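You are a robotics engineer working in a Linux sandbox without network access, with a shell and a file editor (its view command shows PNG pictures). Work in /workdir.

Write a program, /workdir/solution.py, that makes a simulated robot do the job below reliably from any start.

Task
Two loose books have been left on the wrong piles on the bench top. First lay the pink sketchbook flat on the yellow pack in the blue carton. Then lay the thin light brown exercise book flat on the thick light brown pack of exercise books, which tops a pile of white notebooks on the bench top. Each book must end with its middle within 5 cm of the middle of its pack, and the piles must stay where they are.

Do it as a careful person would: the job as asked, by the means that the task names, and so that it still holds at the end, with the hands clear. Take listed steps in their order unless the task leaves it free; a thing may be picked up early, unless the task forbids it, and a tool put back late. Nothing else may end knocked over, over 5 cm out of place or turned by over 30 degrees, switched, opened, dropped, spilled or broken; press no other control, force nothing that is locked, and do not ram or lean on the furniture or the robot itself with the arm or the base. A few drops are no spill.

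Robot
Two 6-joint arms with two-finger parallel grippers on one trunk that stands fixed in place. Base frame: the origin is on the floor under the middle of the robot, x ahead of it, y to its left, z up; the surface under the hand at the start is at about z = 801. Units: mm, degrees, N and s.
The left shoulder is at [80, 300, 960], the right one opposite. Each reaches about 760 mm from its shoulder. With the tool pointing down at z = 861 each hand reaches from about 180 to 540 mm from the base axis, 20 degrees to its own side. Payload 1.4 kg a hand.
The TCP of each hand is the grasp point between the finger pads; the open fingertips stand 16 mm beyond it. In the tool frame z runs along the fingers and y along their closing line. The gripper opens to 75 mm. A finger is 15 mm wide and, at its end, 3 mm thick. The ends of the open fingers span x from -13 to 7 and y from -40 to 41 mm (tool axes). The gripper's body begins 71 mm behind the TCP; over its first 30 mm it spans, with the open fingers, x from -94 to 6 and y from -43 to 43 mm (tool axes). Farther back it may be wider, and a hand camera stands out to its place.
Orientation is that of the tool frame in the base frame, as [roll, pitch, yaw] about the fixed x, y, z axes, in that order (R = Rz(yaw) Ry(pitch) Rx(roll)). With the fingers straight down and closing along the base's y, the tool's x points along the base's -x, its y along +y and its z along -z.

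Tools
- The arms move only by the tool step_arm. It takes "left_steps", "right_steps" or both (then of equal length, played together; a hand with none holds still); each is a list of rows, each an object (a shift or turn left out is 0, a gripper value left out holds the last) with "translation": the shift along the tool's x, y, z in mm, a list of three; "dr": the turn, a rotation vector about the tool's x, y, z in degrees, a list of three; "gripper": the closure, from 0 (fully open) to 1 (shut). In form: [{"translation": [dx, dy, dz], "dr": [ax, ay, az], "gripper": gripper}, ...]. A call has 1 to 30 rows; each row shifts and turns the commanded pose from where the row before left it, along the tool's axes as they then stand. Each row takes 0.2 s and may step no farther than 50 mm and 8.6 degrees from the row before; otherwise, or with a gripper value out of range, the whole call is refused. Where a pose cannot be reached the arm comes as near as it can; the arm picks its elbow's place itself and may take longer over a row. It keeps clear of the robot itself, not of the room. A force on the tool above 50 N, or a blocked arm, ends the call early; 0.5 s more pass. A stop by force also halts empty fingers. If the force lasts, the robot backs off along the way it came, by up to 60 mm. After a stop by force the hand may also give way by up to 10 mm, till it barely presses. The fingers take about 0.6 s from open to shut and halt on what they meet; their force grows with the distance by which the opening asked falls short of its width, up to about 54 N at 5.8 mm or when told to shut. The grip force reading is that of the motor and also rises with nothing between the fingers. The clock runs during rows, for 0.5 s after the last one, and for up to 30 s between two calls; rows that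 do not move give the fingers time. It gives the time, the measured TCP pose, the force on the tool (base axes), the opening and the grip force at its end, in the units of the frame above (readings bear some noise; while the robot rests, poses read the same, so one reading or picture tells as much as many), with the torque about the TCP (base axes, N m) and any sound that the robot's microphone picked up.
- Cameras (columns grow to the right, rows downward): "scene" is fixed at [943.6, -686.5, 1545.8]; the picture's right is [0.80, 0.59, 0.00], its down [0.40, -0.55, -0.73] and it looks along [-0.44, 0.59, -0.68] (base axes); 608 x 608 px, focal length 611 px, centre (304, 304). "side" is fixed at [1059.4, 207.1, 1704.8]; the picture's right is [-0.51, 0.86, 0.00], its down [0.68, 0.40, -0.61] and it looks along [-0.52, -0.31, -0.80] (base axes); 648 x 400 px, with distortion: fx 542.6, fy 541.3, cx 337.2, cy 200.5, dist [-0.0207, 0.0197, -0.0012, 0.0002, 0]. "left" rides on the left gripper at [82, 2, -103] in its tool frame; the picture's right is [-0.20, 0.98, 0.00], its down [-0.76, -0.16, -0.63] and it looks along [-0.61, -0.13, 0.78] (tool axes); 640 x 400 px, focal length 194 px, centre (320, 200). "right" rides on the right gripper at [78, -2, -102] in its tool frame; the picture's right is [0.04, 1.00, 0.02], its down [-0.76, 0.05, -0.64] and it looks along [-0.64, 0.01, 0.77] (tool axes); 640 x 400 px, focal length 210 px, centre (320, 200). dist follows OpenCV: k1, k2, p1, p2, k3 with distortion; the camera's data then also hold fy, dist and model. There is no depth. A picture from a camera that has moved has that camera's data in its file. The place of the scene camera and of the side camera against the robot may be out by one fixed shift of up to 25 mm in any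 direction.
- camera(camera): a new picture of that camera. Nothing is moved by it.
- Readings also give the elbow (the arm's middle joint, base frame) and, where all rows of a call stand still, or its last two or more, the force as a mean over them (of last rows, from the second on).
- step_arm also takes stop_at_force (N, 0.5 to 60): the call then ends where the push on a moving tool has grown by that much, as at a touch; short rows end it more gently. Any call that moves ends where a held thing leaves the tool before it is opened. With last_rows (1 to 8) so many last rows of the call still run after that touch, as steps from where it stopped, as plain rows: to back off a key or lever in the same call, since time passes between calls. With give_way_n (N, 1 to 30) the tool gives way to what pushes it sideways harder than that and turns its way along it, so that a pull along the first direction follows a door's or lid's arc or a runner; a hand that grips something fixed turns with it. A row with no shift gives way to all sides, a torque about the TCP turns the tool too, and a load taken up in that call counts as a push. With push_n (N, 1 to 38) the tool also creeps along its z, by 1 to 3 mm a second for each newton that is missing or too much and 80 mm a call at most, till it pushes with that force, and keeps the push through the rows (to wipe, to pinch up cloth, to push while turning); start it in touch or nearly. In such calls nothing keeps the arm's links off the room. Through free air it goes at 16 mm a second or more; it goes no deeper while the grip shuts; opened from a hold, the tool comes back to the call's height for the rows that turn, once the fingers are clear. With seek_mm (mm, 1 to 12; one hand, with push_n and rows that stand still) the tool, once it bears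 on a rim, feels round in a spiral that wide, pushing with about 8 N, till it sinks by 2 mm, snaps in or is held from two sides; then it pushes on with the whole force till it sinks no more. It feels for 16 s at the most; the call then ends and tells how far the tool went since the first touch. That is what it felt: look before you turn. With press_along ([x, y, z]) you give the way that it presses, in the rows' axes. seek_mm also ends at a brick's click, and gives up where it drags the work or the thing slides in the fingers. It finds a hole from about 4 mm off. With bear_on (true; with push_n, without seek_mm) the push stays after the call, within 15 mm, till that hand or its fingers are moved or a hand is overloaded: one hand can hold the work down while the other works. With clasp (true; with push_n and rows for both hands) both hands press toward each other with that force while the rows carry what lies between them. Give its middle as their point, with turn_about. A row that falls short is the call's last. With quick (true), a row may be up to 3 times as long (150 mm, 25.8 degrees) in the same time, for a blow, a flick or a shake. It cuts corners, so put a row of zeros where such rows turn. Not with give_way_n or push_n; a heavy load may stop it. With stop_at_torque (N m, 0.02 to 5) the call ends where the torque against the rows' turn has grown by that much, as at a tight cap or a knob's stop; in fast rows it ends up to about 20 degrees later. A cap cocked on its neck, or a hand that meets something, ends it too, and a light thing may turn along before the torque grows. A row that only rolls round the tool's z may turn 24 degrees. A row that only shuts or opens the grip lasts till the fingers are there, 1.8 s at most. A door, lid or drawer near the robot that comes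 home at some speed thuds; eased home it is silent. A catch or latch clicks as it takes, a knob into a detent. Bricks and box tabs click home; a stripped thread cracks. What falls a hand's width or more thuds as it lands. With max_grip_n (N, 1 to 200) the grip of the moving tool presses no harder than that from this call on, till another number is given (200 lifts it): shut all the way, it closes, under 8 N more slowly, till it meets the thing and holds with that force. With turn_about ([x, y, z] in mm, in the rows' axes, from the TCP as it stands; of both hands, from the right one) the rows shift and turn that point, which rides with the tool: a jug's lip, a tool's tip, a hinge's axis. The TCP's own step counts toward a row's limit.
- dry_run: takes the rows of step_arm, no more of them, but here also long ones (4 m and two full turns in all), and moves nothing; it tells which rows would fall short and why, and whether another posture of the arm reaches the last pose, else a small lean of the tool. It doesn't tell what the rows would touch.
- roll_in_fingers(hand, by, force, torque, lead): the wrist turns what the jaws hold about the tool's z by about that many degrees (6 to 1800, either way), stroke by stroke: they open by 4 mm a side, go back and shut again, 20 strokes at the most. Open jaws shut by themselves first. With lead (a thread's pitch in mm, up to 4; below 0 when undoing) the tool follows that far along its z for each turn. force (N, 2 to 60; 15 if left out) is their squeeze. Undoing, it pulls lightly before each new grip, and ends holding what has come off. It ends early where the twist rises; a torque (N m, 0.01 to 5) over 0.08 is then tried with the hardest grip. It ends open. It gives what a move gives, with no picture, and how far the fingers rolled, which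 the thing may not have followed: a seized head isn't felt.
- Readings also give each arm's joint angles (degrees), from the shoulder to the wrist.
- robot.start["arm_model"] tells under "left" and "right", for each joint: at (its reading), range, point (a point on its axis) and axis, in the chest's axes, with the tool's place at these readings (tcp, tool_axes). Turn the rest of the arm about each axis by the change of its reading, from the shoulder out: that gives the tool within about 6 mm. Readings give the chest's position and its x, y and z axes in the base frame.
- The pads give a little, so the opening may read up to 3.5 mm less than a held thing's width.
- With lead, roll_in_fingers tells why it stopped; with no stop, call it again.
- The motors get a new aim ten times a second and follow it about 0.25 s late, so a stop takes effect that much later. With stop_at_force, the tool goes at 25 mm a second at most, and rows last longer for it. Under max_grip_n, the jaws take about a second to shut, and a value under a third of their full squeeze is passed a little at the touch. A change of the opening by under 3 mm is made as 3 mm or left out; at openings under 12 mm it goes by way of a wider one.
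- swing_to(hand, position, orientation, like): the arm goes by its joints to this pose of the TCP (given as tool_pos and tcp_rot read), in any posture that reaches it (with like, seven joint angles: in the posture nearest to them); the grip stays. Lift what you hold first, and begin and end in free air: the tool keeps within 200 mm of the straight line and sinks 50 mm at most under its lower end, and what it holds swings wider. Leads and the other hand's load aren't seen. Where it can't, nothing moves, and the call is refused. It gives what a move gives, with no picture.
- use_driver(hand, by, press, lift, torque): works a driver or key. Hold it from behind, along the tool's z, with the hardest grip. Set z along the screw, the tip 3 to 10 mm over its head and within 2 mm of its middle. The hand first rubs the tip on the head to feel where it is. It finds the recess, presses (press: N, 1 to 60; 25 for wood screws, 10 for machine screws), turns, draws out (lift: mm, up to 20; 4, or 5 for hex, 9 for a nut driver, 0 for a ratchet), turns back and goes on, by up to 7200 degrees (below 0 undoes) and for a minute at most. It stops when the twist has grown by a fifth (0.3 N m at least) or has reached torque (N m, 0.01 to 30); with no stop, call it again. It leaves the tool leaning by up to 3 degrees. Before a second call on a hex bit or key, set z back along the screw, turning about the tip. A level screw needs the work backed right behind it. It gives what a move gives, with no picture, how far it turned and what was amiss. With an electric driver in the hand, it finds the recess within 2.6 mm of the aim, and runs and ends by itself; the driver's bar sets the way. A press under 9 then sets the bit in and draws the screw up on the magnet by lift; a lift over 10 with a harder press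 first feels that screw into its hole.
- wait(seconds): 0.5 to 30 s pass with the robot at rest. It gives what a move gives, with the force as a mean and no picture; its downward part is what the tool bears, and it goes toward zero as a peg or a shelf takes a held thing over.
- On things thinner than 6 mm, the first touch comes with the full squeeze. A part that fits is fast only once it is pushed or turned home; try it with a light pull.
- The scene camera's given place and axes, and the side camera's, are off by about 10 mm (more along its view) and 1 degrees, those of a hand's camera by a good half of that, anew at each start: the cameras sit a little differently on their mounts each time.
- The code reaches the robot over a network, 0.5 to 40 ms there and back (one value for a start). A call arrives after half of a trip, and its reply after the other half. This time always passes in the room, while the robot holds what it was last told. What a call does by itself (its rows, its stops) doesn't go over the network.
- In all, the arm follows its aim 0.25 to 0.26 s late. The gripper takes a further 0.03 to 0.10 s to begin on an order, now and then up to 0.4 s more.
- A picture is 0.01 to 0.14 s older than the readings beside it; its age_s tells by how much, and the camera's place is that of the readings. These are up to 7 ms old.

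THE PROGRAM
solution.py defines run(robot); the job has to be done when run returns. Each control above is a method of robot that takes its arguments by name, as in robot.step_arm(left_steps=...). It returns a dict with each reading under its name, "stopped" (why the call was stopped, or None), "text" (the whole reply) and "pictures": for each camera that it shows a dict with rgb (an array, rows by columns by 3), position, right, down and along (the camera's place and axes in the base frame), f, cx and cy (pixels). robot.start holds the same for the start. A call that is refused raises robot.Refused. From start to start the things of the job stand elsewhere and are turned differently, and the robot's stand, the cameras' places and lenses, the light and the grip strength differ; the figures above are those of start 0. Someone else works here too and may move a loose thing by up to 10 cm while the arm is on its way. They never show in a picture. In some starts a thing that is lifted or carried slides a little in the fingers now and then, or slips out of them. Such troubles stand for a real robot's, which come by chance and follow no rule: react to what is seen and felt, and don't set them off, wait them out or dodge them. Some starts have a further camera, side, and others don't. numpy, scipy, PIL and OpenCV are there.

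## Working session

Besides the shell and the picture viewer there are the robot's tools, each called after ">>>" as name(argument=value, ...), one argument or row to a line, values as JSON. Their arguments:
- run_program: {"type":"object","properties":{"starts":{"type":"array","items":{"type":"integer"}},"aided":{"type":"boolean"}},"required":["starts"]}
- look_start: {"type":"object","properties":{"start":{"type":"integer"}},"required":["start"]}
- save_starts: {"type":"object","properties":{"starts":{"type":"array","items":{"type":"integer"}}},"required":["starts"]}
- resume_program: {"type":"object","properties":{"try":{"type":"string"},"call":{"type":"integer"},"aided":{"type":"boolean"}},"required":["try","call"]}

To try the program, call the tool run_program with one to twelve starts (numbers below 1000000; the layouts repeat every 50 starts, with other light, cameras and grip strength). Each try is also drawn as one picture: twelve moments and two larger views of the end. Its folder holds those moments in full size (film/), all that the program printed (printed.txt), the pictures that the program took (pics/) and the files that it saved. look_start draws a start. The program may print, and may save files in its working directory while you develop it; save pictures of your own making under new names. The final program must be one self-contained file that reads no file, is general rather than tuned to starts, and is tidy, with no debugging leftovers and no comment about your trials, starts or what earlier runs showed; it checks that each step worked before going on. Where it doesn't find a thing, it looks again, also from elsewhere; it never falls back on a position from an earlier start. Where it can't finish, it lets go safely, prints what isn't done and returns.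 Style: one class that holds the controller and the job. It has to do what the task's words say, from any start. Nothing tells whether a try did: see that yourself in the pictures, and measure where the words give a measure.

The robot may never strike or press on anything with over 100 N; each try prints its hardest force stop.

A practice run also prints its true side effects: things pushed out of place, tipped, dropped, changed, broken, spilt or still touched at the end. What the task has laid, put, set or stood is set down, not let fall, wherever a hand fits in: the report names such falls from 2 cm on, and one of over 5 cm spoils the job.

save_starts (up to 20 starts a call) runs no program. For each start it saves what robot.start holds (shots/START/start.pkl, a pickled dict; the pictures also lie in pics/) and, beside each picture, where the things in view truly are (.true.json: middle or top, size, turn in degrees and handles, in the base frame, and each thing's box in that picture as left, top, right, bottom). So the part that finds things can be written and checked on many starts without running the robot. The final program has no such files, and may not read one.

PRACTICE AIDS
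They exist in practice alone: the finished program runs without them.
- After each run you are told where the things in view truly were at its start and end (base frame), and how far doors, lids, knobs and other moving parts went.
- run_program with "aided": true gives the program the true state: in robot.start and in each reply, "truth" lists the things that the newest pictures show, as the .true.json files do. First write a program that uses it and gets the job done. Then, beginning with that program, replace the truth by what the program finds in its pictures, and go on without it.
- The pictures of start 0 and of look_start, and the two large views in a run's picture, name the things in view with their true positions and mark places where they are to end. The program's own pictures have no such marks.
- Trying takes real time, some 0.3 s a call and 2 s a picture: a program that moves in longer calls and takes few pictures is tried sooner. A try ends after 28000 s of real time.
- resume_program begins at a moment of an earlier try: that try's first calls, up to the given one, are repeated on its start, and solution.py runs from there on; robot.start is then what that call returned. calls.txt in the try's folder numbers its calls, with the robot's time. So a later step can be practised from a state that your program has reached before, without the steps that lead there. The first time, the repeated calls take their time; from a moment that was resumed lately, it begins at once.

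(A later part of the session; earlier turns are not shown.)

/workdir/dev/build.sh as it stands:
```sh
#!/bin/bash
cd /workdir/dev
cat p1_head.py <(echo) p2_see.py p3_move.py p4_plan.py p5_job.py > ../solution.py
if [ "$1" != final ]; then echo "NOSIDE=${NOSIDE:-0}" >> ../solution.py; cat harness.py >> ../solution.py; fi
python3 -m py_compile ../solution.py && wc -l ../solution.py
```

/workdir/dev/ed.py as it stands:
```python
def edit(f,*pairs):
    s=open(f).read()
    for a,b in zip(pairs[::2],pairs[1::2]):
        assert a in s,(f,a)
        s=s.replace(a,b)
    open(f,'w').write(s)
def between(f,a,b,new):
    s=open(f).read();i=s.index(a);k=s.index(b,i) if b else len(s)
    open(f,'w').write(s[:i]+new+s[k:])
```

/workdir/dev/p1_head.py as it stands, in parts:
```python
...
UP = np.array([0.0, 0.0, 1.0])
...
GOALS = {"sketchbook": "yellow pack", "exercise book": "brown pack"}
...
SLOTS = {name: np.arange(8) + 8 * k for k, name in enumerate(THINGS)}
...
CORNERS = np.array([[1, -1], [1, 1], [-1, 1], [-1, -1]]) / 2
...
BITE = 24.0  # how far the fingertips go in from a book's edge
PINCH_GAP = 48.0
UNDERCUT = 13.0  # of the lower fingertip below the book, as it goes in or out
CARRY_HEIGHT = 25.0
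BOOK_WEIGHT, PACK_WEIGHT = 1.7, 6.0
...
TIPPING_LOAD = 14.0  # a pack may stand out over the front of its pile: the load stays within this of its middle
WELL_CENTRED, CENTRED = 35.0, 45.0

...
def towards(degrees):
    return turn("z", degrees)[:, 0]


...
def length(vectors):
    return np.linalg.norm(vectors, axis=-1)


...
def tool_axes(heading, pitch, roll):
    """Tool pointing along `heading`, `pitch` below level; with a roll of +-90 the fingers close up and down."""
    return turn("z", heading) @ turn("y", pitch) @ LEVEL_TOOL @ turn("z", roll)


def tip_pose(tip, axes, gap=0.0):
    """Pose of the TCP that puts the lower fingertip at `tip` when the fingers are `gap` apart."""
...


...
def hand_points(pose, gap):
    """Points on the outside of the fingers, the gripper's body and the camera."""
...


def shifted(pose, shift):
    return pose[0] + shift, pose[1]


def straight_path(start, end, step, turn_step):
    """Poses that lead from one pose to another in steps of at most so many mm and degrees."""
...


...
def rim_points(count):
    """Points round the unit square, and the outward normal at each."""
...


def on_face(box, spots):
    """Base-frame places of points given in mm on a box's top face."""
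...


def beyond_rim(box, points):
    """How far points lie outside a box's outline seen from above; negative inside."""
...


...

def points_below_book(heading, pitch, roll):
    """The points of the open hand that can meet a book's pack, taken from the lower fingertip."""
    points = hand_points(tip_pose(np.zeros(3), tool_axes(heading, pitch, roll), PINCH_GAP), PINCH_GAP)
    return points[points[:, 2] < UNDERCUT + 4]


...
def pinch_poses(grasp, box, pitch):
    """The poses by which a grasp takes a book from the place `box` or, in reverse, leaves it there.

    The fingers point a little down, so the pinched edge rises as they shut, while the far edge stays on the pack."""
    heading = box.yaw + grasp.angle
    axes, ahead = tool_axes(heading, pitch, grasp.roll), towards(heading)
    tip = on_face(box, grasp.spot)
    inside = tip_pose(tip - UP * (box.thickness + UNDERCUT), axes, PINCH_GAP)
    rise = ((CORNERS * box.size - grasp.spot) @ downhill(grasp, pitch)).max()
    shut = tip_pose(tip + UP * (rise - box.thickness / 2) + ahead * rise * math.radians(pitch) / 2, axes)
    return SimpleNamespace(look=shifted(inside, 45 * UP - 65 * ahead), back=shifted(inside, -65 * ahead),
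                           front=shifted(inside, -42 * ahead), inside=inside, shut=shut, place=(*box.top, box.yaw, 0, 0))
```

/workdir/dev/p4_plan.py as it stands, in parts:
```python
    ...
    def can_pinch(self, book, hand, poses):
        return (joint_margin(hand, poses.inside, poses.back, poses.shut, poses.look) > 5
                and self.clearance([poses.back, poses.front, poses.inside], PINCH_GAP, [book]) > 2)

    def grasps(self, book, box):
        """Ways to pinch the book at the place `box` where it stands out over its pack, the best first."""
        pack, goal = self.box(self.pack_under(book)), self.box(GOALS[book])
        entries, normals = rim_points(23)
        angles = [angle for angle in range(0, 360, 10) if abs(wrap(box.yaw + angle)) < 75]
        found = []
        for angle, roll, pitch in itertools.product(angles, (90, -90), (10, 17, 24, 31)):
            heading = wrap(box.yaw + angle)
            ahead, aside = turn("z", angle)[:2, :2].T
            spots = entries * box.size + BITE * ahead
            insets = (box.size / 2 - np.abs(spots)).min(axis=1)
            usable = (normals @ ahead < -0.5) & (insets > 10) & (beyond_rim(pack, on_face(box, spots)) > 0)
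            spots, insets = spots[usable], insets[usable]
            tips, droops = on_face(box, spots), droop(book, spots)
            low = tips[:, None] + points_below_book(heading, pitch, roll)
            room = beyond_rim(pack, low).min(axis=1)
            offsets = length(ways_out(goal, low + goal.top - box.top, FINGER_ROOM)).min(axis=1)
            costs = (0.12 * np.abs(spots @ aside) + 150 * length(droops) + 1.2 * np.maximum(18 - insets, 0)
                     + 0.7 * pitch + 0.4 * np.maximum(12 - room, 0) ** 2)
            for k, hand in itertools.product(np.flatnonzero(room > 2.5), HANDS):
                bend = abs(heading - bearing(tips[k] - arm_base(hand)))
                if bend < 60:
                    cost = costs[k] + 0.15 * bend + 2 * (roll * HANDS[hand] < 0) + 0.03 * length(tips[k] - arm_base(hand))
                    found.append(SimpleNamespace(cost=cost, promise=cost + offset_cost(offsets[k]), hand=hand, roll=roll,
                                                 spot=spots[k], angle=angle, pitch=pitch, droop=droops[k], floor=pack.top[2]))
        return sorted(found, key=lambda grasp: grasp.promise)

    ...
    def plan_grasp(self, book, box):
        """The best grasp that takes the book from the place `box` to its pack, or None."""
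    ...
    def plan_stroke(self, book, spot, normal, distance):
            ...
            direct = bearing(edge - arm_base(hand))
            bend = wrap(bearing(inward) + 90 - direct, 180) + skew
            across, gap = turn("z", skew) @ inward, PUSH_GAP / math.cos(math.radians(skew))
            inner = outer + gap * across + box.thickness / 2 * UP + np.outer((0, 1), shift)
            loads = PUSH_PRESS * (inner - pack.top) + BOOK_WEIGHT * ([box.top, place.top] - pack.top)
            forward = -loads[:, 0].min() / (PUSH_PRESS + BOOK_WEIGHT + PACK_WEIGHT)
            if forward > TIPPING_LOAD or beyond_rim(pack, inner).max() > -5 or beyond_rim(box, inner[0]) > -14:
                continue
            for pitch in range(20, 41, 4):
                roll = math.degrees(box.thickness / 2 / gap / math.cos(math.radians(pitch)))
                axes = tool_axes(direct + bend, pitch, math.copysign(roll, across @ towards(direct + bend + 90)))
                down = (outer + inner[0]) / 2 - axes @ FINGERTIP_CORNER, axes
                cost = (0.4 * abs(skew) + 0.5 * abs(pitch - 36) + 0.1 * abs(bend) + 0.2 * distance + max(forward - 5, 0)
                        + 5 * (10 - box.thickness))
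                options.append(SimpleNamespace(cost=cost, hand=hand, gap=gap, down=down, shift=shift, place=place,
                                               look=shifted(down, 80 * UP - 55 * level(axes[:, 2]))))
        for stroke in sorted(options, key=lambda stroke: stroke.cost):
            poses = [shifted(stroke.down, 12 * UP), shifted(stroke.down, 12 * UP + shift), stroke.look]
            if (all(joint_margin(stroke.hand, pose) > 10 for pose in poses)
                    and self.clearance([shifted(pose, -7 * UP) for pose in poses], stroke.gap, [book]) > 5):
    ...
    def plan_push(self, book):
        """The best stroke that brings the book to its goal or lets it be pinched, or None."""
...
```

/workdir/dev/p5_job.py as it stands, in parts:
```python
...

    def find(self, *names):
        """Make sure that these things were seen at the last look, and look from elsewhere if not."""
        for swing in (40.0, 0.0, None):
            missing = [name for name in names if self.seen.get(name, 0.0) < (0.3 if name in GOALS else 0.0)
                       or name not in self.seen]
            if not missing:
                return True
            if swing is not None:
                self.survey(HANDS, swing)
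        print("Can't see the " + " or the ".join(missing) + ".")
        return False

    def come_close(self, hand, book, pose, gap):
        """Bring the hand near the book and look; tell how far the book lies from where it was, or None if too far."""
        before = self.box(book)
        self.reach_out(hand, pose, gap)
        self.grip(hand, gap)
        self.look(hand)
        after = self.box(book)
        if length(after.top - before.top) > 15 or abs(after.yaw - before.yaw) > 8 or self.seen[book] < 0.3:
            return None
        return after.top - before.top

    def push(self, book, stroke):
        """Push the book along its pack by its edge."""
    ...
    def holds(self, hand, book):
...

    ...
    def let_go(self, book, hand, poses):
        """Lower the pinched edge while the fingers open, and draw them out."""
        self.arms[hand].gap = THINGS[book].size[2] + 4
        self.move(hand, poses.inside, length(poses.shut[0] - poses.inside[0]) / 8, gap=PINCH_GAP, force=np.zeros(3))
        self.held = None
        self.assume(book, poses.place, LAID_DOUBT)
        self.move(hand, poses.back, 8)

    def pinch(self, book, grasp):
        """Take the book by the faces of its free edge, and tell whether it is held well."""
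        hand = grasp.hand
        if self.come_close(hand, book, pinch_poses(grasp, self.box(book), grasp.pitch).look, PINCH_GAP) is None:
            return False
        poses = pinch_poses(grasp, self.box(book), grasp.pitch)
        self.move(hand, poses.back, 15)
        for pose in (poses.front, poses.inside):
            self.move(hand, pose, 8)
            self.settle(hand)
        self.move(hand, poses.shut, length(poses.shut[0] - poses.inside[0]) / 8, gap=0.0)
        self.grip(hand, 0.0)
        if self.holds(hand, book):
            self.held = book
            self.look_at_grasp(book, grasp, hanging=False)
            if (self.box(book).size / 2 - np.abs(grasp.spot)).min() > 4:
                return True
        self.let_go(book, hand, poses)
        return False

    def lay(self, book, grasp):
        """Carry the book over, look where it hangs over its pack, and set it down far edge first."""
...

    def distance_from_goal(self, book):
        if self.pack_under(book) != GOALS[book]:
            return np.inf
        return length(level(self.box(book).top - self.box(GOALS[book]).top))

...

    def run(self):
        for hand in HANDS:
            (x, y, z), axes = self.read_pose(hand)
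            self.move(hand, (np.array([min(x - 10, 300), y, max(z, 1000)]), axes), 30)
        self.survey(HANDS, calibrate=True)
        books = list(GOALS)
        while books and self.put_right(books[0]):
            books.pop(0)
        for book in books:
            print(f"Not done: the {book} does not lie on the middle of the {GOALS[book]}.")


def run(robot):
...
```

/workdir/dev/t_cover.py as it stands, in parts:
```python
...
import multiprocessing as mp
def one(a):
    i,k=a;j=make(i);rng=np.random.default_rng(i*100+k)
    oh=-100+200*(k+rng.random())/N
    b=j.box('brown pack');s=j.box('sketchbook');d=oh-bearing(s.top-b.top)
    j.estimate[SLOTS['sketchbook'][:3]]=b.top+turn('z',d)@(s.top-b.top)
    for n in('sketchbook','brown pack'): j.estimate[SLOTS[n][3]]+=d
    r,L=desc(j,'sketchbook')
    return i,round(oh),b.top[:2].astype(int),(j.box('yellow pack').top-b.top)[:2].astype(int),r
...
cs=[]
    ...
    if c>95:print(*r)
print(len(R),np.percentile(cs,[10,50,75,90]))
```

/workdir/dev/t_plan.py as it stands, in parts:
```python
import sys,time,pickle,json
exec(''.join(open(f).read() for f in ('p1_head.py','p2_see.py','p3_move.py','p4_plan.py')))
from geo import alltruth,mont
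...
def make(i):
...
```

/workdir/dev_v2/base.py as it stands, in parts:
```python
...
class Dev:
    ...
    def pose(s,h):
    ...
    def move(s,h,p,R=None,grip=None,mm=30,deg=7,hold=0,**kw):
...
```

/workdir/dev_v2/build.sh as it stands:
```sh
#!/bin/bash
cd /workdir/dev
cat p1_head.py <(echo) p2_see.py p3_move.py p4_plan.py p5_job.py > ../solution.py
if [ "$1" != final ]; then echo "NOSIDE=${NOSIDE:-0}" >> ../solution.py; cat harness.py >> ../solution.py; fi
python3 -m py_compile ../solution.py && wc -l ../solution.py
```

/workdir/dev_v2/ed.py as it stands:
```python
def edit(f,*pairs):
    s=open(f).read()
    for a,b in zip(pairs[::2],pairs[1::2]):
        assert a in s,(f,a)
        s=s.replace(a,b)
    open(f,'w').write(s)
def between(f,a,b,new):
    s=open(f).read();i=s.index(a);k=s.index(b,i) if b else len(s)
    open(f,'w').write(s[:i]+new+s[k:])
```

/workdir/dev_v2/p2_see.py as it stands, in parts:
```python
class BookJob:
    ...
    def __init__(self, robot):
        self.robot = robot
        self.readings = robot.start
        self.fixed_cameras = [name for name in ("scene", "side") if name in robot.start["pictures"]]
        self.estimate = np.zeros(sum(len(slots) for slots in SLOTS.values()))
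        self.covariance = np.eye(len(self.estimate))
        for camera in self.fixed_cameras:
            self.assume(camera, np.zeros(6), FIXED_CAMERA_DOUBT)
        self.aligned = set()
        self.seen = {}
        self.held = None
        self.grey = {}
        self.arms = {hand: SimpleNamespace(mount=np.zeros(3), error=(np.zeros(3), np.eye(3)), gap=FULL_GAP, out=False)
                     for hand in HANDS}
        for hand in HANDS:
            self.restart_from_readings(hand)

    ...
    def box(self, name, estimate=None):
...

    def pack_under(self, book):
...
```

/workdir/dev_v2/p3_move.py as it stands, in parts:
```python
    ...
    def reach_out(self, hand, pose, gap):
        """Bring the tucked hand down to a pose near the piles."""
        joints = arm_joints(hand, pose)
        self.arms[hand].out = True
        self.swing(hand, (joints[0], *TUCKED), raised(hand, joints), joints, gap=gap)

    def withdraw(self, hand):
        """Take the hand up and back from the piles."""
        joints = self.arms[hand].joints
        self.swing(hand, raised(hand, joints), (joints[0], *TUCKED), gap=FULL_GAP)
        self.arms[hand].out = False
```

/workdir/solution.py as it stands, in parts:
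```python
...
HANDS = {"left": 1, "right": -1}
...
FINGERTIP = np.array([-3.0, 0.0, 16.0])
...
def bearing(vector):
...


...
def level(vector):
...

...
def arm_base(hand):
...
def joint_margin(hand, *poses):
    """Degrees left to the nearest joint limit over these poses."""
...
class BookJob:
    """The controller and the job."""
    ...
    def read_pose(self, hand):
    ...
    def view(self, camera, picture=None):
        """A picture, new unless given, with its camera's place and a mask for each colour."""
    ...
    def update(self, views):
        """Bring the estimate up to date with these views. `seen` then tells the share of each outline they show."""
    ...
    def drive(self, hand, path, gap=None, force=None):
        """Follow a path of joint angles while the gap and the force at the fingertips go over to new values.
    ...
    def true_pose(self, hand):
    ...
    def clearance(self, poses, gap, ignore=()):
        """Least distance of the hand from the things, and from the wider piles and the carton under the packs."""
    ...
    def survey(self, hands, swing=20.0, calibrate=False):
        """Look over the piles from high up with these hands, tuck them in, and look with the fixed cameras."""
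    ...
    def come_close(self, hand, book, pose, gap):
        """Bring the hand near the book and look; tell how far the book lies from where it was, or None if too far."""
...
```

```bash
cd /workdir/dev && python3 - <<'E'
from ed import *
edit('p1_head.py','PINCH_GAP = 48.0','PINCH_GAP = 72.0',
'UNDERCUT = 13.0  # of the lower fingertip below the book, as it goes in or out\n','',
'def points_below_book','''def undercut(pitch):
    """How far below a book the lower fingertip goes in or out."""
    return max(13.0, 3 + BITE * math.tan(math.radians(pitch)))


def points_below_book''',
'''    points = hand_points(tip_pose(np.zeros(3), tool_axes(heading, pitch, roll), PINCH_GAP), PINCH_GAP)
    return points[points[:, 2] < UNDERCUT + 4]''','''    points = hand_points(tip_pose(np.zeros(3), tool_axes(heading, pitch, roll), PINCH_GAP), PINCH_GAP)
    return points[points[:, 2] < undercut(pitch) + 4]''',
'(box.thickness + UNDERCUT)','(box.thickness + undercut(pitch))',
'''    return SimpleNamespace(look=shifted(inside, 45 * UP - 65 * ahead), back=shifted(inside, -65 * ahead),
                           front=shifted(inside, -42 * ahead), inside=inside, shut=shut, place=(*box.top, box.yaw, 0, 0))''',
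'''    points = hand_points(inside, PINCH_GAP)
    way = next((way for way in range(42, 90, 8)
                if beyond_rim(box, points[points[:, 2] < tip[2]] - way * ahead).min() > 13), 90)
    return SimpleNamespace(look=shifted(inside, 45 * UP - (way + 15) * ahead), front=shifted(inside, -way * ahead),
                           inside=inside, shut=shut, place=(*box.top, box.yaw, 0, 0))''')
edit('p4_plan.py','poses.inside, poses.back, poses.shut','poses.inside, poses.front, poses.shut','[poses.back, poses.front, poses.inside]','[poses.look, *straight_path(poses.front, poses.inside, 25, 90), poses.front]','(10, 17, 24, 31)','(10, 17, 24, 31, 38)',
'''            for pitch in range(20, 41, 4):
''','''            for pitch in range(20, 41, 4):
                if -inward @ towards(direct + bend) > math.tan(math.radians(pitch)):
                    continue
''')
edit('p5_job.py','self.move(hand, poses.back, 8)','self.move(hand, poses.front, 8)','        self.move(hand, poses.back, 15)\n','')
E
export OMP_NUM_THREADS=1 OPENBLAS_NUM_THREADS=1; time python3 t_cover.py 6
```

```text
0 -50 [ 696 -133] [-83 289] NONE 1.8s
0 -25 [ 696 -133] [-83 289] NONE 1.9s
1 -35 [694 -46] [-88 267] NONE 1.5s
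1 88 [694 -46] [-88 267] 114 r+ [ 59 -85] hd38 lv100 p17 lay88/6 o31 5s
3 91 [657  -7] [-105  267] [114>113 r 79/25 sk16 p32 r3] 93 l+ [ 52 -66] hd12 lv80 p31 lay-38/6 o30 8s
4 -44 [684 106] [-83 238] [-1>100 l -54/25 sk-8 p32 r0] 80 r- [-54 -70] hd6 lv-88 p31 lay16/6 o11 3s
4 96 [684 106] [-83 238] NONE 3.7s
6 70 [666 125] [-57 283] [-1>109 l 59/25 sk0 p36 r3] 98 l- [ 59 -60] hd22 lv84 p17 lay-8/12 o21 3s
7 82 [677 -64] [-82 284] [115>111 r 72/25 sk8 p36 r2] 95 l+ [ 51 -62] hd-6 lv70 p38 lay-46/6 o29 7s
9 99 [612  17] [-105  253] [-1>119 r 88/25 sk0 p36 r3] 106 r+ [ 59 -60] hd51 lv84 p10 lay81/6 o44 9s
12 93 [641 -16] [-62 244] NONE 6.7s
14 78 [652 171] [-108  269] [-1>111 l 68/40 sk8 p40 r6] 93 l- [ 59 -43] hd34 lv74 p17 lay-6/6 o23 5s
16 95 [672 -54] [-101  236] NONE 5.0s
18 -45 [708  16] [-45 290] NONE 1.3s
18 78 [708  16] [-45 290] [110>105 l 67/25 sk0 p28 r0] 91 l- [ 59 -68] hd27 lv90 p17 lay-13/12 o10 3s
19 -43 [701 -21] [-77 279] NONE 1.5s
19 78 [701 -21] [-77 279] [131>129 r 67/25 sk24 p28 r2] 103 l+ [ 54 -70] hd8 lv88 p31 lay-42/6 o27 4s
20 -53 [689 -16] [-101  291] [-1>134 l -63/25 sk-48 p32 r-2] 102 r- [-59 -76] hd-25 lv-95 p17 lay5/6 o6 3s
22 -42 [690  14] [-96 272] NONE 1.8s
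22 82 [690  14] [-96 272] 123 r+ [ 59 -85] hd32 lv100 p17 lay92/6 o32 4s
24 -46 [670 -25] [-79 298] NONE 2.3s
25 -51 [661 -92] [-34 270] [-1>121 r -62/25 sk0 p36 r-2] 110 r- [-59 -76] hd-23 lv-95 p31 lay-3/6 o8 3s
27 -49 [622 137] [-26 259] [-1>109 l -59/25 sk0 p40 r-3] 93 l+ [-59 -85] hd-22 lv-100 p38 lay-2/6 o0 4s
29 -33 [684 -10] [-117  259] [-1>119 r -44/25 sk-8 p28 r-2] 101 r- [-59 -76] hd-6 lv-95 p17 lay14/6 o5 2s
29 90 [684 -10] [-117  259] 118 r+ [ 59 -85] hd39 lv100 p17 lay99/6 o33 5s
30 -36 [713  85] [-105  253] NONE 1.1s
30 62 [713  85] [-105  253] NONE 1.4s
30 70 [713  85] [-105  253] NONE 1.7s
32 -65 [ 621 -102] [-81 296] [-1>107 r -76/25 sk0 p36 r-2] 96 r- [-59 -76] hd-38 lv-95 p10 lay2/6 o4 7s
34 85 [658  82] [-85 266] [-1>148 l 73/25 sk-0 p36 r3] 138 l+ [ 52 -58] hd5 lv73 p38 lay-35/6 o39 5s
35 -53 [665   4] [-32 299] NONE 3.3s
36 -35 [782 -25] [-140  283] NONE 0.4s
36 -10 [782 -25] [-140  283] NONE 0.3s
36 55 [782 -25] [-140  283] NONE 0.4s
38 92 [637  19] [-64 270] 108 l+ [ 51 -79] hd1 lv87 p31 lay-39/6 o18 8s
240 [ 47.  68.  75. 118.]
real	8m29.475s
user	16m46.519s
sys	0m0.419s
```

```bash
cd /workdir/dev && cat > exp3.py <<'E'

def exp_run(self):
    for hand in HANDS:
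        (x, y, z), axes = self.read_pose(hand)
        self.move(hand, (np.array([min(x - 10, 300), y, max(z, 1000)]), axes), 30)
    self.survey(HANDS, calibrate=True)
    book='sketchbook';home=self.box(book).top;first=True
    pack=self.box('brown pack');n=pack.axes[:,0]*-np.sign(pack.axes[0,0]);hand='left' if n[1]>0 else 'right'
    for roll,F,pitch,gap in ((90,3,40,66),(90,2,40,66),(90,3,32,60),(60,3,30,66),(120,3,30,66),(45,3,30,72),(30,3,30,72),(60,3,22,60),(135,3,35,72),(60,2,30,66),(15,3,30,72)):
        box,pack=self.box(book),self.box('brown pack')
        out=(box.top-home)@n
        d=n*(1 if out<8 else -1)
        start=box.top+n*(52-(box.top-pack.top)@n+(15 if out>=8 else 0))
        best=None
        for s,bend in itertools.product((1,-1),(0,-15,15,-30,30)):
            axes=tool_axes(bearing(start-arm_base(hand))+bend,pitch,s*roll)
            down=start-axes@(5 if roll<90 else -11 if roll>90 else -3,s*gap/2,16),axes
            look=shifted(down,80*UP-55*level(down[1][:,2]))
            m=joint_margin(hand,down,look,shifted(down,15*d+15*UP));c=self.clearance([shifted(down,3*UP),shifted(down,15*d+3*UP)],gap,[book])
            if best is None or min(m,c)>best[0]:best=min(m,c),m,c,down,look,s,bend
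        _,m,c,down,look,s,bend=best
        print('EXP',roll*s,F,pitch,gap,bend,d,'margin',round(m),round(c))
        if m<3 or c<-6: continue
        if first:self.come_close(hand,book,look,gap);first=False
        else:self.move(hand,look,gap=gap)
        press=-F*UP
        self.move(hand, shifted(down, 15 * UP));self.move(hand, down, 4)
        self.drive(hand, [self.arms[hand].joints] * 4, force=press);a=self.true_pose(hand)
        self.drive(hand, [self.arms[hand].joints] * 3, force=press + .5*F * d)
        self.move(hand, shifted(down, 15*d), 4);b=self.true_pose(hand)
        self.drive(hand, [self.arms[hand].joints] * 3, force=np.zeros(3))
        self.move(hand, shifted(down, 15*d + 15 * UP), 10)
        self.move(hand,shifted(look,30*UP));self.update([self.view('scene')])
        print('EXP   tip',b[0]+b[1]@FINGERTIP-a[0]-a[1]@FINGERTIP,'z',round((b[0]-down[0])[2],1),'book',self.box(book).top-box.top,round(self.box(book).yaw-box.yaw))
BookJob.run=exp_run
E
./build.sh; cat exp3.py >> ../solution.py
```

```text
1082 ../solution.py
```

>>> run_program(
  starts=[22,3],
  aided=true,
)

```text
start 22: the program ran to its end; ended at 62 s after 46 calls; force stops 0; side effects: none; picture: runs/015_start22/film.png
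truly, at the start (base frame, mm): sketchbook middle [721.0, 47.0, 913.0], turned 127.0 degrees; small notebook pack of five middle [594.0, 286.0, 931.0], turned -86.0 degrees; exercise book middle [701.0, -254.0, 901.0], turned -85.0 degrees; exercise book pack of six middle [690.0, 14.0, 888.0], turned 127.0 degrees; small notebook pack of five middle [594.0, 286.0, 897.0], turned -87.0 degrees; display carton middle [591.0, 284.0, 849.0], turned -85.0 degrees; small notebook pack of five middle [596.0, 286.0, 859.0], turned -86.0 degrees; small notebook pack of five middle [593.0, 284.0, 821.0], turned 91.0 degrees; small notebook pack of five middle [746.0, -250.0, 883.0], turned -85.0 degrees; notebook pack of five middle [766.0, -248.0, 851.0], turned -85.0 degrees; notebook pack of five middle [766.0, -248.0, 816.0], turned -85.0 degrees; bench basket pull handle middle [652.0, 485.0, 1024.0], turned to -0.0 degrees (shut 0.0, open 140.0)
truly, at the end (base frame, mm): sketchbook middle [741.0, 41.0, 913.0], turned 131.0 degrees; small notebook pack of five middle [591.0, 292.0, 931.0], turned -86.0 degrees; exercise book middle [701.0, -254.0, 901.0], turned -85.0 degrees; exercise book pack of six middle [701.0, 9.0, 888.0], turned 127.0 degrees; notebook pack of five middle [747.0, 43.0, 851.0], turned 20.0 degrees; notebook pack of five middle [747.0, 43.0, 816.0], turned 20.0 degrees; small notebook pack of five middle [594.0, 286.0, 897.0], turned -87.0 degrees; small notebook pack of five middle [596.0, 286.0, 859.0], turned -86.0 degrees; display carton middle [591.0, 284.0, 849.0], turned -85.0 degrees; small notebook pack of five middle [593.0, 284.0, 821.0], turned 91.0 degrees; bench basket front left wheel middle [769.0, 346.0, 829.0], turned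 to 0.0 degrees (shut 0.0, open 360.0); small notebook pack of five middle [746.0, -250.0, 883.0], turned -85.0 degrees; notebook pack of five middle [766.0, -248.0, 851.0], turned -85.0 degrees; notebook pack of five middle [766.0, -248.0, 816.0], turned -85.0 degrees; bench basket pull handle middle [652.0, 485.0, 1024.0], turned to -0.0 degrees (shut 0.0, open 140.0)
truly, parts that move: bench basket pull handle turns from 0 (shut) to 140 (open) degrees: -0 at the start, -0 to -0 on the way, -0 at the end; bench basket front left wheel turns from 0 (shut) to 360 (open) degrees: 0 at the start, 0 to 0 on the way, 0 at the end; bench basket front handle turns from 0 (shut) to 92 (open) degrees: -0 at the start, -0 to -0 on the way, -0 at the end
EXCEPTION [None, None]

start 3: the program ran to its end; ended at 157 s after 124 calls; force stops 0; side effects: none; picture: runs/015_start3/film.png
truly, at the start (base frame, mm): sketchbook middle [631.0, 31.0, 919.0], turned -157.0 degrees; small notebook pack of five middle [552.0, 260.0, 937.0], turned -88.0 degrees; exercise book middle [635.0, -281.0, 907.0], turned -88.0 degrees; exercise book pack of six middle [657.0, -7.0, 894.0], turned -157.0 degrees; small notebook pack of five middle [552.0, 260.0, 903.0], turned -89.0 degrees; small notebook pack of five middle [555.0, 260.0, 865.0], turned -88.0 degrees; display carton middle [551.0, 262.0, 857.0], turned -88.0 degrees; small notebook pack of five middle [550.0, 259.0, 827.0], turned 89.0 degrees; small notebook pack of five middle [680.0, -279.0, 889.0], turned -88.0 degrees; notebook pack of five middle [700.0, -278.0, 857.0], turned -88.0 degrees; notebook pack of five middle [700.0, -278.0, 822.0], turned -88.0 degrees; rubber stamp middle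 [646.0, -569.0, 843.0], turned -43.0 degrees; bench basket pull handle middle [622.0, 459.0, 1030.0], turned to -0.0 degrees (shut 0.0, open 140.0); bench basket front left wheel middle [732.0, 315.0, 835.0], turned to 0.0 degrees (shut 0.0, open 360.0); notebook pack of five middle [692.0, 14.0, 857.0], turned 5.0 degrees; notebook pack of five middle [692.0, 14.0, 822.0], turned 5.0 degrees
truly, at the end (base frame, mm): sketchbook middle [625.0, 30.0, 919.0], turned -153.0 degrees; small notebook pack of five middle [552.0, 260.0, 937.0], turned -88.0 degrees; exercise book middle [635.0, -281.0, 907.0], turned -88.0 degrees; exercise book pack of six middle [657.0, -7.0, 894.0], turned -157.0 degrees; notebook pack of five middle [692.0, 14.0, 857.0], turned 5.0 degrees; notebook pack of five middle [692.0, 14.0, 822.0], turned 5.0 degrees; small notebook pack of five middle [552.0, 260.0, 903.0], turned -89.0 degrees; small notebook pack of five middle [555.0, 260.0, 865.0], turned -88.0 degrees; display carton middle [551.0, 262.0, 857.0], turned -88.0 degrees; small notebook pack of five middle [550.0, 259.0, 827.0], turned 89.0 degrees; small notebook pack of five middle [680.0, -279.0, 889.0], turned -88.0 degrees; notebook pack of five middle [700.0, -278.0, 857.0], turned -88.0 degrees; notebook pack of five middle [700.0, -278.0, 822.0], turned -88.0 degrees; bench basket front left wheel middle [732.0, 315.0, 835.0], turned to 0.0 degrees (shut 0.0, open 360.0); bench basket pull handle middle [622.0, 459.0, 1030.0], turned to -0.0 degrees (shut 0.0, open 140.0)
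truly, parts that move: bench basket pull handle turns from 0 (shut) to 140 (open) degrees: -0 at the start, -0 to -0 on the way, -0 at the end; bench basket front left wheel turns from 0 (shut) to 360 (open) degrees: 0 at the start, 0 to 0 on the way, 0 at the end; bench basket front handle turns from 0 (shut) to 92 (open) degrees: -0 at the start, -0 to -0 on the way, -0 at the end
[None, None]
```

```bash
cd /workdir/runs; for d in 015_start22 015_start3; do grep -E "EXP|T br|Error" $d/out.txt; done
```

```text
      T brown pack [690.  14. 908. 127.   0.]
EXP 90 3 40 66 15 [-0.6  0.8 -0. ] margin 43 -1
      T brown pack [694.  12. 908. 127.   0.]
      T brown pack [691.  10. 913. 127.   9.]
      T brown pack [692.  11. 912. 127.   7.]
      T brown pack [694.  11. 909. 127.   1.]
EXP   tip [-11.    9.1 -12.4] z 7.8 book [14.3 -6.   1.3] 3
EXP 90 2 40 66 15 [-0.6  0.8 -0. ] margin 41 -1
      T brown pack [698.  10. 908. 127.   0.]
      T brown pack [701.   9. 908. 127.   0.]
EXP   tip [-7.   7.1 -2.5] z 17.8 book [ 7.4 -2.3 -0. ] 1
EXP -90 3 32 60 15 [-0.6  0.8 -0. ] margin 19 -7
EXP -60 3 30 66 15 [-0.6  0.8 -0. ] margin 51 -5
EXP   tip [-6.6  6.5  1.1] z 9.3 book [0.2 0.1 0. ] 0
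EXP 120 3 30 66 15 [-0.6  0.8 -0. ] margin 9 -5
    raise RuntimeError(f"the {hand} arm fell short: {self.readings['stopped'] or 'out of reach'}")
RuntimeError: the left arm fell short: out of reach
      T brown pack [ 657.   -7.  914. -157.    0.]
EXP 90 3 40 66 0 [-0.9 -0.4 -0. ] margin 31 -1
EXP   tip [-13.3  -4.8   0.8] z 0.0 book [-0.9 -0.7  1.7] 0
EXP 90 2 40 66 0 [-0.9 -0.4 -0. ] margin 31 -1
EXP   tip [-13.8  -5.4   1.2] z -0.8 book [-1.8 -0.9 -0.1] 0
EXP 90 3 32 60 0 [-0.9 -0.4 -0. ] margin 31 -1
EXP   tip [-14.2  -6.    0.5] z -1.2 book [-8.3 -5.1 -0.4] -2
EXP 60 3 30 66 -15 [0.9 0.4 0. ] margin 51 0
EXP   tip [15.1  6.8  0.4] z -0.5 book [10.5  3.9 -0.1] -1
EXP 120 3 30 66 15 [-0.9 -0.4 -0. ] margin 10 0
EXP   tip [-14.2  -5.4   0.8] z -1.9 book [-10.5  -5.8  -0. ] -2
EXP 45 3 30 72 -15 [0.9 0.4 0. ] margin 66 6
EXP   tip [15.6  7.   0.7] z 0.4 book [ 7.5  4.4 -0.1] 2
EXP 30 3 30 72 -30 [-0.9 -0.4 -0. ] margin 57 14
EXP   tip [-14.   -7.3   0.4] z 1.0 book [ 2.3  1.4 -0. ] 1
EXP 60 3 22 60 -30 [-0.9 -0.4 -0. ] margin 41 1
EXP   tip [-13.9  -6.8   0.6] z 0.6 book [-6.9 -3.7 -0. ] 1
EXP 135 3 35 72 30 [0.9 0.4 0. ] margin 9 8
EXP   tip [17.8  3.2 -1.7] z -2.7 book [7.6 7.9 0.1] 5
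EXP 60 2 30 66 -15 [-0.9 -0.4 -0. ] margin 51 0
EXP   tip [-13.5  -4.2   0.8] z 1.1 book [-5.8 -3.1 -0. ] 0
EXP -15 3 30 72 0 [-0.9 -0.4 -0. ] margin 63 13
EXP   tip [-16.9  -5.7   0.4] z 19.7 book [ 0.1 -0.   0. ] 0
```

```bash
cd /workdir/dev; cat > /tmp/d.py <<'E'
import sys;sys.path.insert(0,'/workdir/dev')
from t_plan import *
def gap(a,b): return min(beyond_rim(a,on_face(b,np.vstack([CORNERS,rim_points(20)[0]])*b.size)).min(),beyond_rim(b,on_face(a,CORNERS*a.size)).min())
rows=[]
for i in range(40):
    j=make(i);s,e,y,b=map(j.box,('sketchbook','exercise book','yellow pack','brown pack'))
    rows.append((round(bearing(s.top-b.top)),i,int(b.top[0]),int(b.top[1]),round(gap(s,e)),round(gap(b,e)),round(gap(s,y)),round(gap(b,y)),int(e.top[1]-b.top[1]),int(y.top[1]-b.top[1])))
for k,r in enumerate(sorted(rows)):print(r,end='\n' if k%2 else '   ')
E
python3 /tmp/d.py
```

```text
(-175, 30, 713, 85, 97, 102, 94, 93, -280, 253)   (-136, 34, 658, 82, 49, 78, 111, 81, -288, 266)
(-127, 28, 610, -59, 42, 77, 73, 36, -291, 248)   (-123, 29, 684, -10, 33, 67, 115, 78, -286, 259)
(-114, 4, 684, 106, 47, 86, 70, 22, -303, 238)   (-79, 13, 625, 159, 35, 76, 121, 71, -278, 255)
(-75, 12, 641, -16, 55, 95, 104, 53, -294, 244)   (-66, 17, 627, 45, 42, 79, 106, 56, -290, 255)
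(-34, 9, 612, 17, 48, 72, 80, 48, -291, 253)   (-24, 31, 565, -62, 48, 60, 98, 77, -266, 275)
(-23, 10, 642, 200, 70, 84, 84, 66, -295, 264)   (-22, 16, 672, -54, 67, 84, 72, 47, -297, 236)
(-12, 6, 666, 125, 76, 72, 101, 97, -266, 283)   (-8, 25, 661, -92, 83, 82, 98, 94, -271, 270)
(6, 27, 622, 137, 116, 106, 95, 103, -275, 259)   (11, 38, 637, 19, 120, 108, 111, 119, -278, 270)
(13, 23, 660, 49, 123, 111, 85, 93, -284, 257)   (23, 21, 614, -42, 122, 102, 79, 88, -289, 252)
(27, 35, 665, 4, 81, 53, 105, 115, -252, 299)   (33, 24, 670, -25, 75, 51, 118, 128, -245, 298)
(38, 14, 652, 171, 93, 68, 89, 97, -265, 269)   (47, 22, 690, 14, 91, 58, 72, 85, -268, 272)
(48, 2, 645, -1, 71, 30, 55, 84, -246, 297)   (52, 19, 701, -21, 85, 46, 56, 84, -262, 279)
(56, 32, 621, -102, 81, 37, 60, 90, -254, 296)   (57, 37, 674, 76, 91, 50, 62, 90, -268, 291)
(63, 20, 689, -16, 85, 41, 56, 91, -260, 291)   (74, 11, 643, -73, 91, 43, 25, 66, -259, 283)
(91, 18, 708, 16, 117, 66, 58, 99, -261, 290)   (103, 8, 673, -78, 112, 63, 61, 100, -261, 274)
(112, 15, 695, -157, 106, 60, 38, 77, -268, 272)   (117, 0, 696, -133, 75, 29, 58, 96, -241, 289)
(124, 3, 657, -7, 101, 58, 36, 74, -274, 267)   (127, 26, 652, 126, 92, 49, 42, 82, -267, 274)
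(130, 36, 782, -25, 68, 26, 58, 97, -246, 283)   (134, 1, 694, -46, 92, 55, 35, 65, -274, 267)
(134, 39, 626, -70, 93, 60, 30, 56, -271, 281)   (152, 5, 657, 133, 64, 40, 74, 92, -254, 291)
(166, 33, 547, 2, 74, 57, 66, 81, -268, 259)   (180, 7, 677, -64, 105, 112, 122, 117, -278, 284)
```

```bash
cd /workdir/dev && python3 - <<'E'
from ed import *
edit('t_cover.py','''    r,L=desc''','''    dy=-18*(math.sin(math.radians(oh))-math.sin(math.radians(oh-d)))
    for n in('sketchbook','brown pack'): j.estimate[SLOTS[n][1]]+=dy
    s,e,y=map(j.box,('sketchbook','exercise book','yellow pack'))
    if gap(s,e)<28 or gap(s,y)<22: return i,round(oh),0,0,'0'
    r,L=desc''','def one(a):','''def gap(a,b): return min(beyond_rim(a,on_face(b,np.vstack([CORNERS,rim_points(20)[0]])*b.size)).min(),beyond_rim(b,on_face(a,CORNERS*a.size)).min())
def one(a):''','oh=-100+200*(k+rng.random())/N','oh=-75+110*(k+rng.random())/N;oh+=70*(oh>-20)','print(len(R),','print(len(R),cs.count(0),')
E
export OMP_NUM_THREADS=1 OPENBLAS_NUM_THREADS=1; time python3 t_cover.py 4
```

```text
0 80 [ 696 -133] [-83 289] [116>106 r 69/25 sk-0 p36 r0] 92 r+ [ 59 -76] hd29 lv95 p17 lay89/6 o37 5s
1 86 [694 -46] [-88 267] 111 r+ [ 59 -85] hd36 lv100 p17 lay86/6 o29 4s
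3 83 [657  -7] [-105  267] 121 r+ [ 59 -85] hd32 lv100 p17 lay92/6 o34 6s
4 82 [684 106] [-83 238] NONE 3.6s
6 57 [666 125] [-57 283] [116>98 l 46/25 sk0 p36 r3] 86 l- [ 62 -70] hd19 lv90 p17 lay-11/12 o12 3s
16 80 [672 -54] [-101  236] [-1>158 r 69/25 sk0 p32 r2] 142 r+ [ 62 -54] hd40 lv82 p17 lay90/6 o48 6s
18 -60 [708  16] [-45 290] [-1>119 r -72/40 sk8 p32 r6] 94 r- [-52 -49] hd4 lv-65 p31 lay14/6 o25 3s
18 76 [708  16] [-45 290] [109>102 l 65/25 sk0 p32 r0] 90 l- [ 59 -68] hd25 lv90 p17 lay-5/12 o14 2s
19 -28 [701 -21] [-77 279] NONE 1.2s
20 -36 [689 -16] [-101  291] [-1>111 r -47/25 sk0 p28 r0] 96 r- [-56 -73] hd3 lv-93 p31 lay13/6 o6 2s
20 74 [689 -16] [-101  291] [107>101 l 64/25 sk0 p32 r0] 88 l- [ 59 -68] hd24 lv90 p17 lay-6/12 o10 4s
22 69 [690  14] [-96 272] [-1>155 r 60/25 sk48 p28 r3] 122 l+ [ 54 -62] hd3 lv81 p31 lay-17/26 o30 3s
22 86 [690  14] [-96 272] [120>114 r 76/25 sk16 p28 r2] 92 l+ [ 52 -66] hd8 lv80 p38 lay-42/6 o20 5s
23 90 [660  49] [-53 257] [103>96 l 80/25 sk-0 p32 r2] 82 l+ [ 51 -62] hd1 lv70 p31 lay-39/6 o27 6s
25 -35 [661 -92] [-34 270] [-1>116 r -45/25 sk0 p36 r0] 104 r- [-59 -85] hd-5 lv-100 p38 lay5/6 o2 2s
29 -32 [684 -10] [-117  259] NONE 1.6s
30 54 [713  85] [-105  253] NONE 1.8s
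30 79 [713  85] [-105  253] NONE 2.7s
36 -21 [782 -25] [-140  283] NONE 0.3s
36 69 [782 -25] [-140  283] NONE 0.3s
37 -45 [674  76] [-92 291] [-1>104 l -56/25 sk-16 p36 r-2] 85 l- [-52 -83] hd12 lv-96 p10 lay42/6 o20 3s
160 9 [ 54.  70.  79. 104.]
real	4m53.245s
user	9m26.926s
sys	0m0.332s
```

```bash
cd /workdir/dev && python3 - <<'E'
import pickle
L=pickle.load(open('/workdir/runs/015_start22/log.pkl','rb'))
k,kw,r=L[-1];print(k,len(list(kw.values())[0]));print(r['text'][:1200]);print(r.keys())
import numpy as np
for h in('left',):
    for jn in L[0][2]['arm_model'][h]['joints'] if 'joints' in L[0][2]['arm_model'][h] else []: print(jn.get('range'))
E
```

```text
step_arm 30
clock: 62.4
left_tool_pos: [619.4, 76.4, 968.5]
left_tcp_rot: [-123.0, -14.5, -85.3]
left_ft_force: [-0.2, 0.7, 2.1]
left_ft_torque: [0.08, 0.03, -0.09]
left_finger_gap: 65.0
left_finger_force: 0.2
left_joint angles: [22.3, 30.9, 0.0, 96.5, -4.3, 105.0, 116.7]
left_elbow: [204.1, 240.9, 1187.0]
left hand out of reach, approached as far as the arm can: row 23 (row 23: joint 6 at its end (1 is at the shoulder); short by 3.0 mm and 8.0 degrees)
right_tool_pos: [238.2, -298.8, 1090.6]
right_tcp_rot: [179.6, 40.1, 179.7]
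right_ft_force: [0.0, 1.1, 2.1]
right_ft_torque: [-0.04, 0.11, 0.0]
right_finger_gap: 75.0
right_finger_force: 0.1
right_joint angles: [0.4, -40.5, 0.0, 110.0, 70.4, 90.0, 0.5]
right_elbow: [-90.9, -301.0, 1161.2]
left joints allow a turn about the tool's z of: [240.0, 0.0]
chest position: [-0.1, 0.1, 960.1]
chest axes: [[1.0, 0.0, 0.0], [0.0, 1.0, 0.0], [0.0, 0.0, 1.0]]
dict_keys(['stopped', 'text', 'clock', 'left_tool_pos', 'left_tcp_rot', 'left_ft_force', 'left_ft_torque', 'left_finger_gap', 'left_finger_force', 'left_joint angles', 'left_elbow', 'left hand out of reach, approached as far as the arm can', 'right_tool_pos', 'right_tcp_rot', 'right_ft_force', 'right_ft_torque', 'right_finger_gap', 'right_finger_force', 'right_joint angles', 'right_elbow', "left joints allow a turn about the tool's z of", 'chest position', 'chest axes', 'truth', 'pictures'])
```

```bash
cd /workdir/dev && python3 - <<'E'
from ed import *
between('p5_job.py','    def find(','    def come_close','''    def find(self, book):
        """Make sure that the last look showed the book and its pack, and look from elsewhere if not."""
        for swing in (40.0, 0.0, 20.0, None):
            if self.seen.get(book, 0.0) > WELL_SEEN and GOALS[book] in self.seen and self.pack_under(book):
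                return True
            if swing is not None:
                self.survey(HANDS, swing)
        return False

''')
edit('p5_job.py','self.seen[book] < 0.3','self.seen[book] < WELL_SEEN')
between('p5_job.py','    def distance_from_goal','    def run(self)','''    def back_off(self, hand):
        """Get free after a stop: take a held book back to where it was pinched, and draw the fingers out."""
        if self.held and self.holds(hand, self.held):
            self.move(hand, shifted(self.pinched.shut, 2 * CARRY_HEIGHT * UP))
            self.move(hand, self.pinched.shut, 6)
            self.let_go(self.held, hand, self.pinched)
        else:
            self.held, pose = None, self.true_pose(hand)
            self.move(hand, shifted(pose, -50 * pose[1][:, 2]), 8)

    def distance_from_goal(self, book):
        if self.seen.get(book, 0.0) < WELL_SEEN or self.pack_under(book) != GOALS[book]:
            return np.inf
        return length(level(self.box(book).top - self.box(GOALS[book]).top))

    def put_right(self, book):
        """Work on the book, one action and one look at a time, until it is seen to lie on its pack."""
        for _ in range(10):
            if not self.find(book) or self.distance_from_goal(book) < WELL_CENTRED:
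                break
            grasp = self.plan_grasp(book, self.box(book))
            stroke = None if grasp and grasp.cost < EASY_GRASP else self.plan_push(book)
            action = min(filter(None, (grasp, stroke)), key=lambda each: each.cost, default=None)
            if not action:
                break
            try:
                if action is stroke:
                    self.push(book, stroke)
                elif self.pinch(book, grasp):
                    self.lay(book, grasp)
            except RuntimeError as trouble:
                print(f"Starting over: {trouble}.")
                self.back_off(action.hand)
            self.withdraw(action.hand)
            self.survey([action.hand])
        return self.distance_from_goal(book) < CENTRED

''')
edit('p5_job.py','            self.held = book\n','            self.held, self.pinched = book, poses\n')
edit('p1_head.py','WELL_CENTRED, CENTRED = 35.0, 45.0','WELL_CENTRED, CENTRED = 40.0, 47.0\nWELL_SEEN = 0.3  # share of an outline\nEASY_GRASP = 70.0  # cost below which no push is considered')
edit('p2_see.py',', out=False)',')','        self.held = None\n','        self.held = self.pinched = None\n')
edit('p3_move.py','        self.arms[hand].out = True\n','','        self.arms[hand].out = False\n','')
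E
./build.sh; cat > brief.py <<'E'
import sys,glob,re
for d in sorted(glob.glob(f'/workdir/runs/{sys.argv[1]}_*')):
    t=open(d+'/out.txt').read().split('\n');seen=set();o=[]
    for l in t:
        l=re.sub(r' +',' ',l).strip()
        if l.startswith('T ') and 'pack' in l:
            n=l.split('[')[0]
            if n in seen:o.append(l)
            seen.add(n)
        elif re.match('STOP|SOUND|Start|Not done|Trace|.*Error',l):o.append(l[:150])
    if o:print(d.split('/')[-1],*o[:8],sep='\n   ')
E
```

```text
1084 ../solution.py
```

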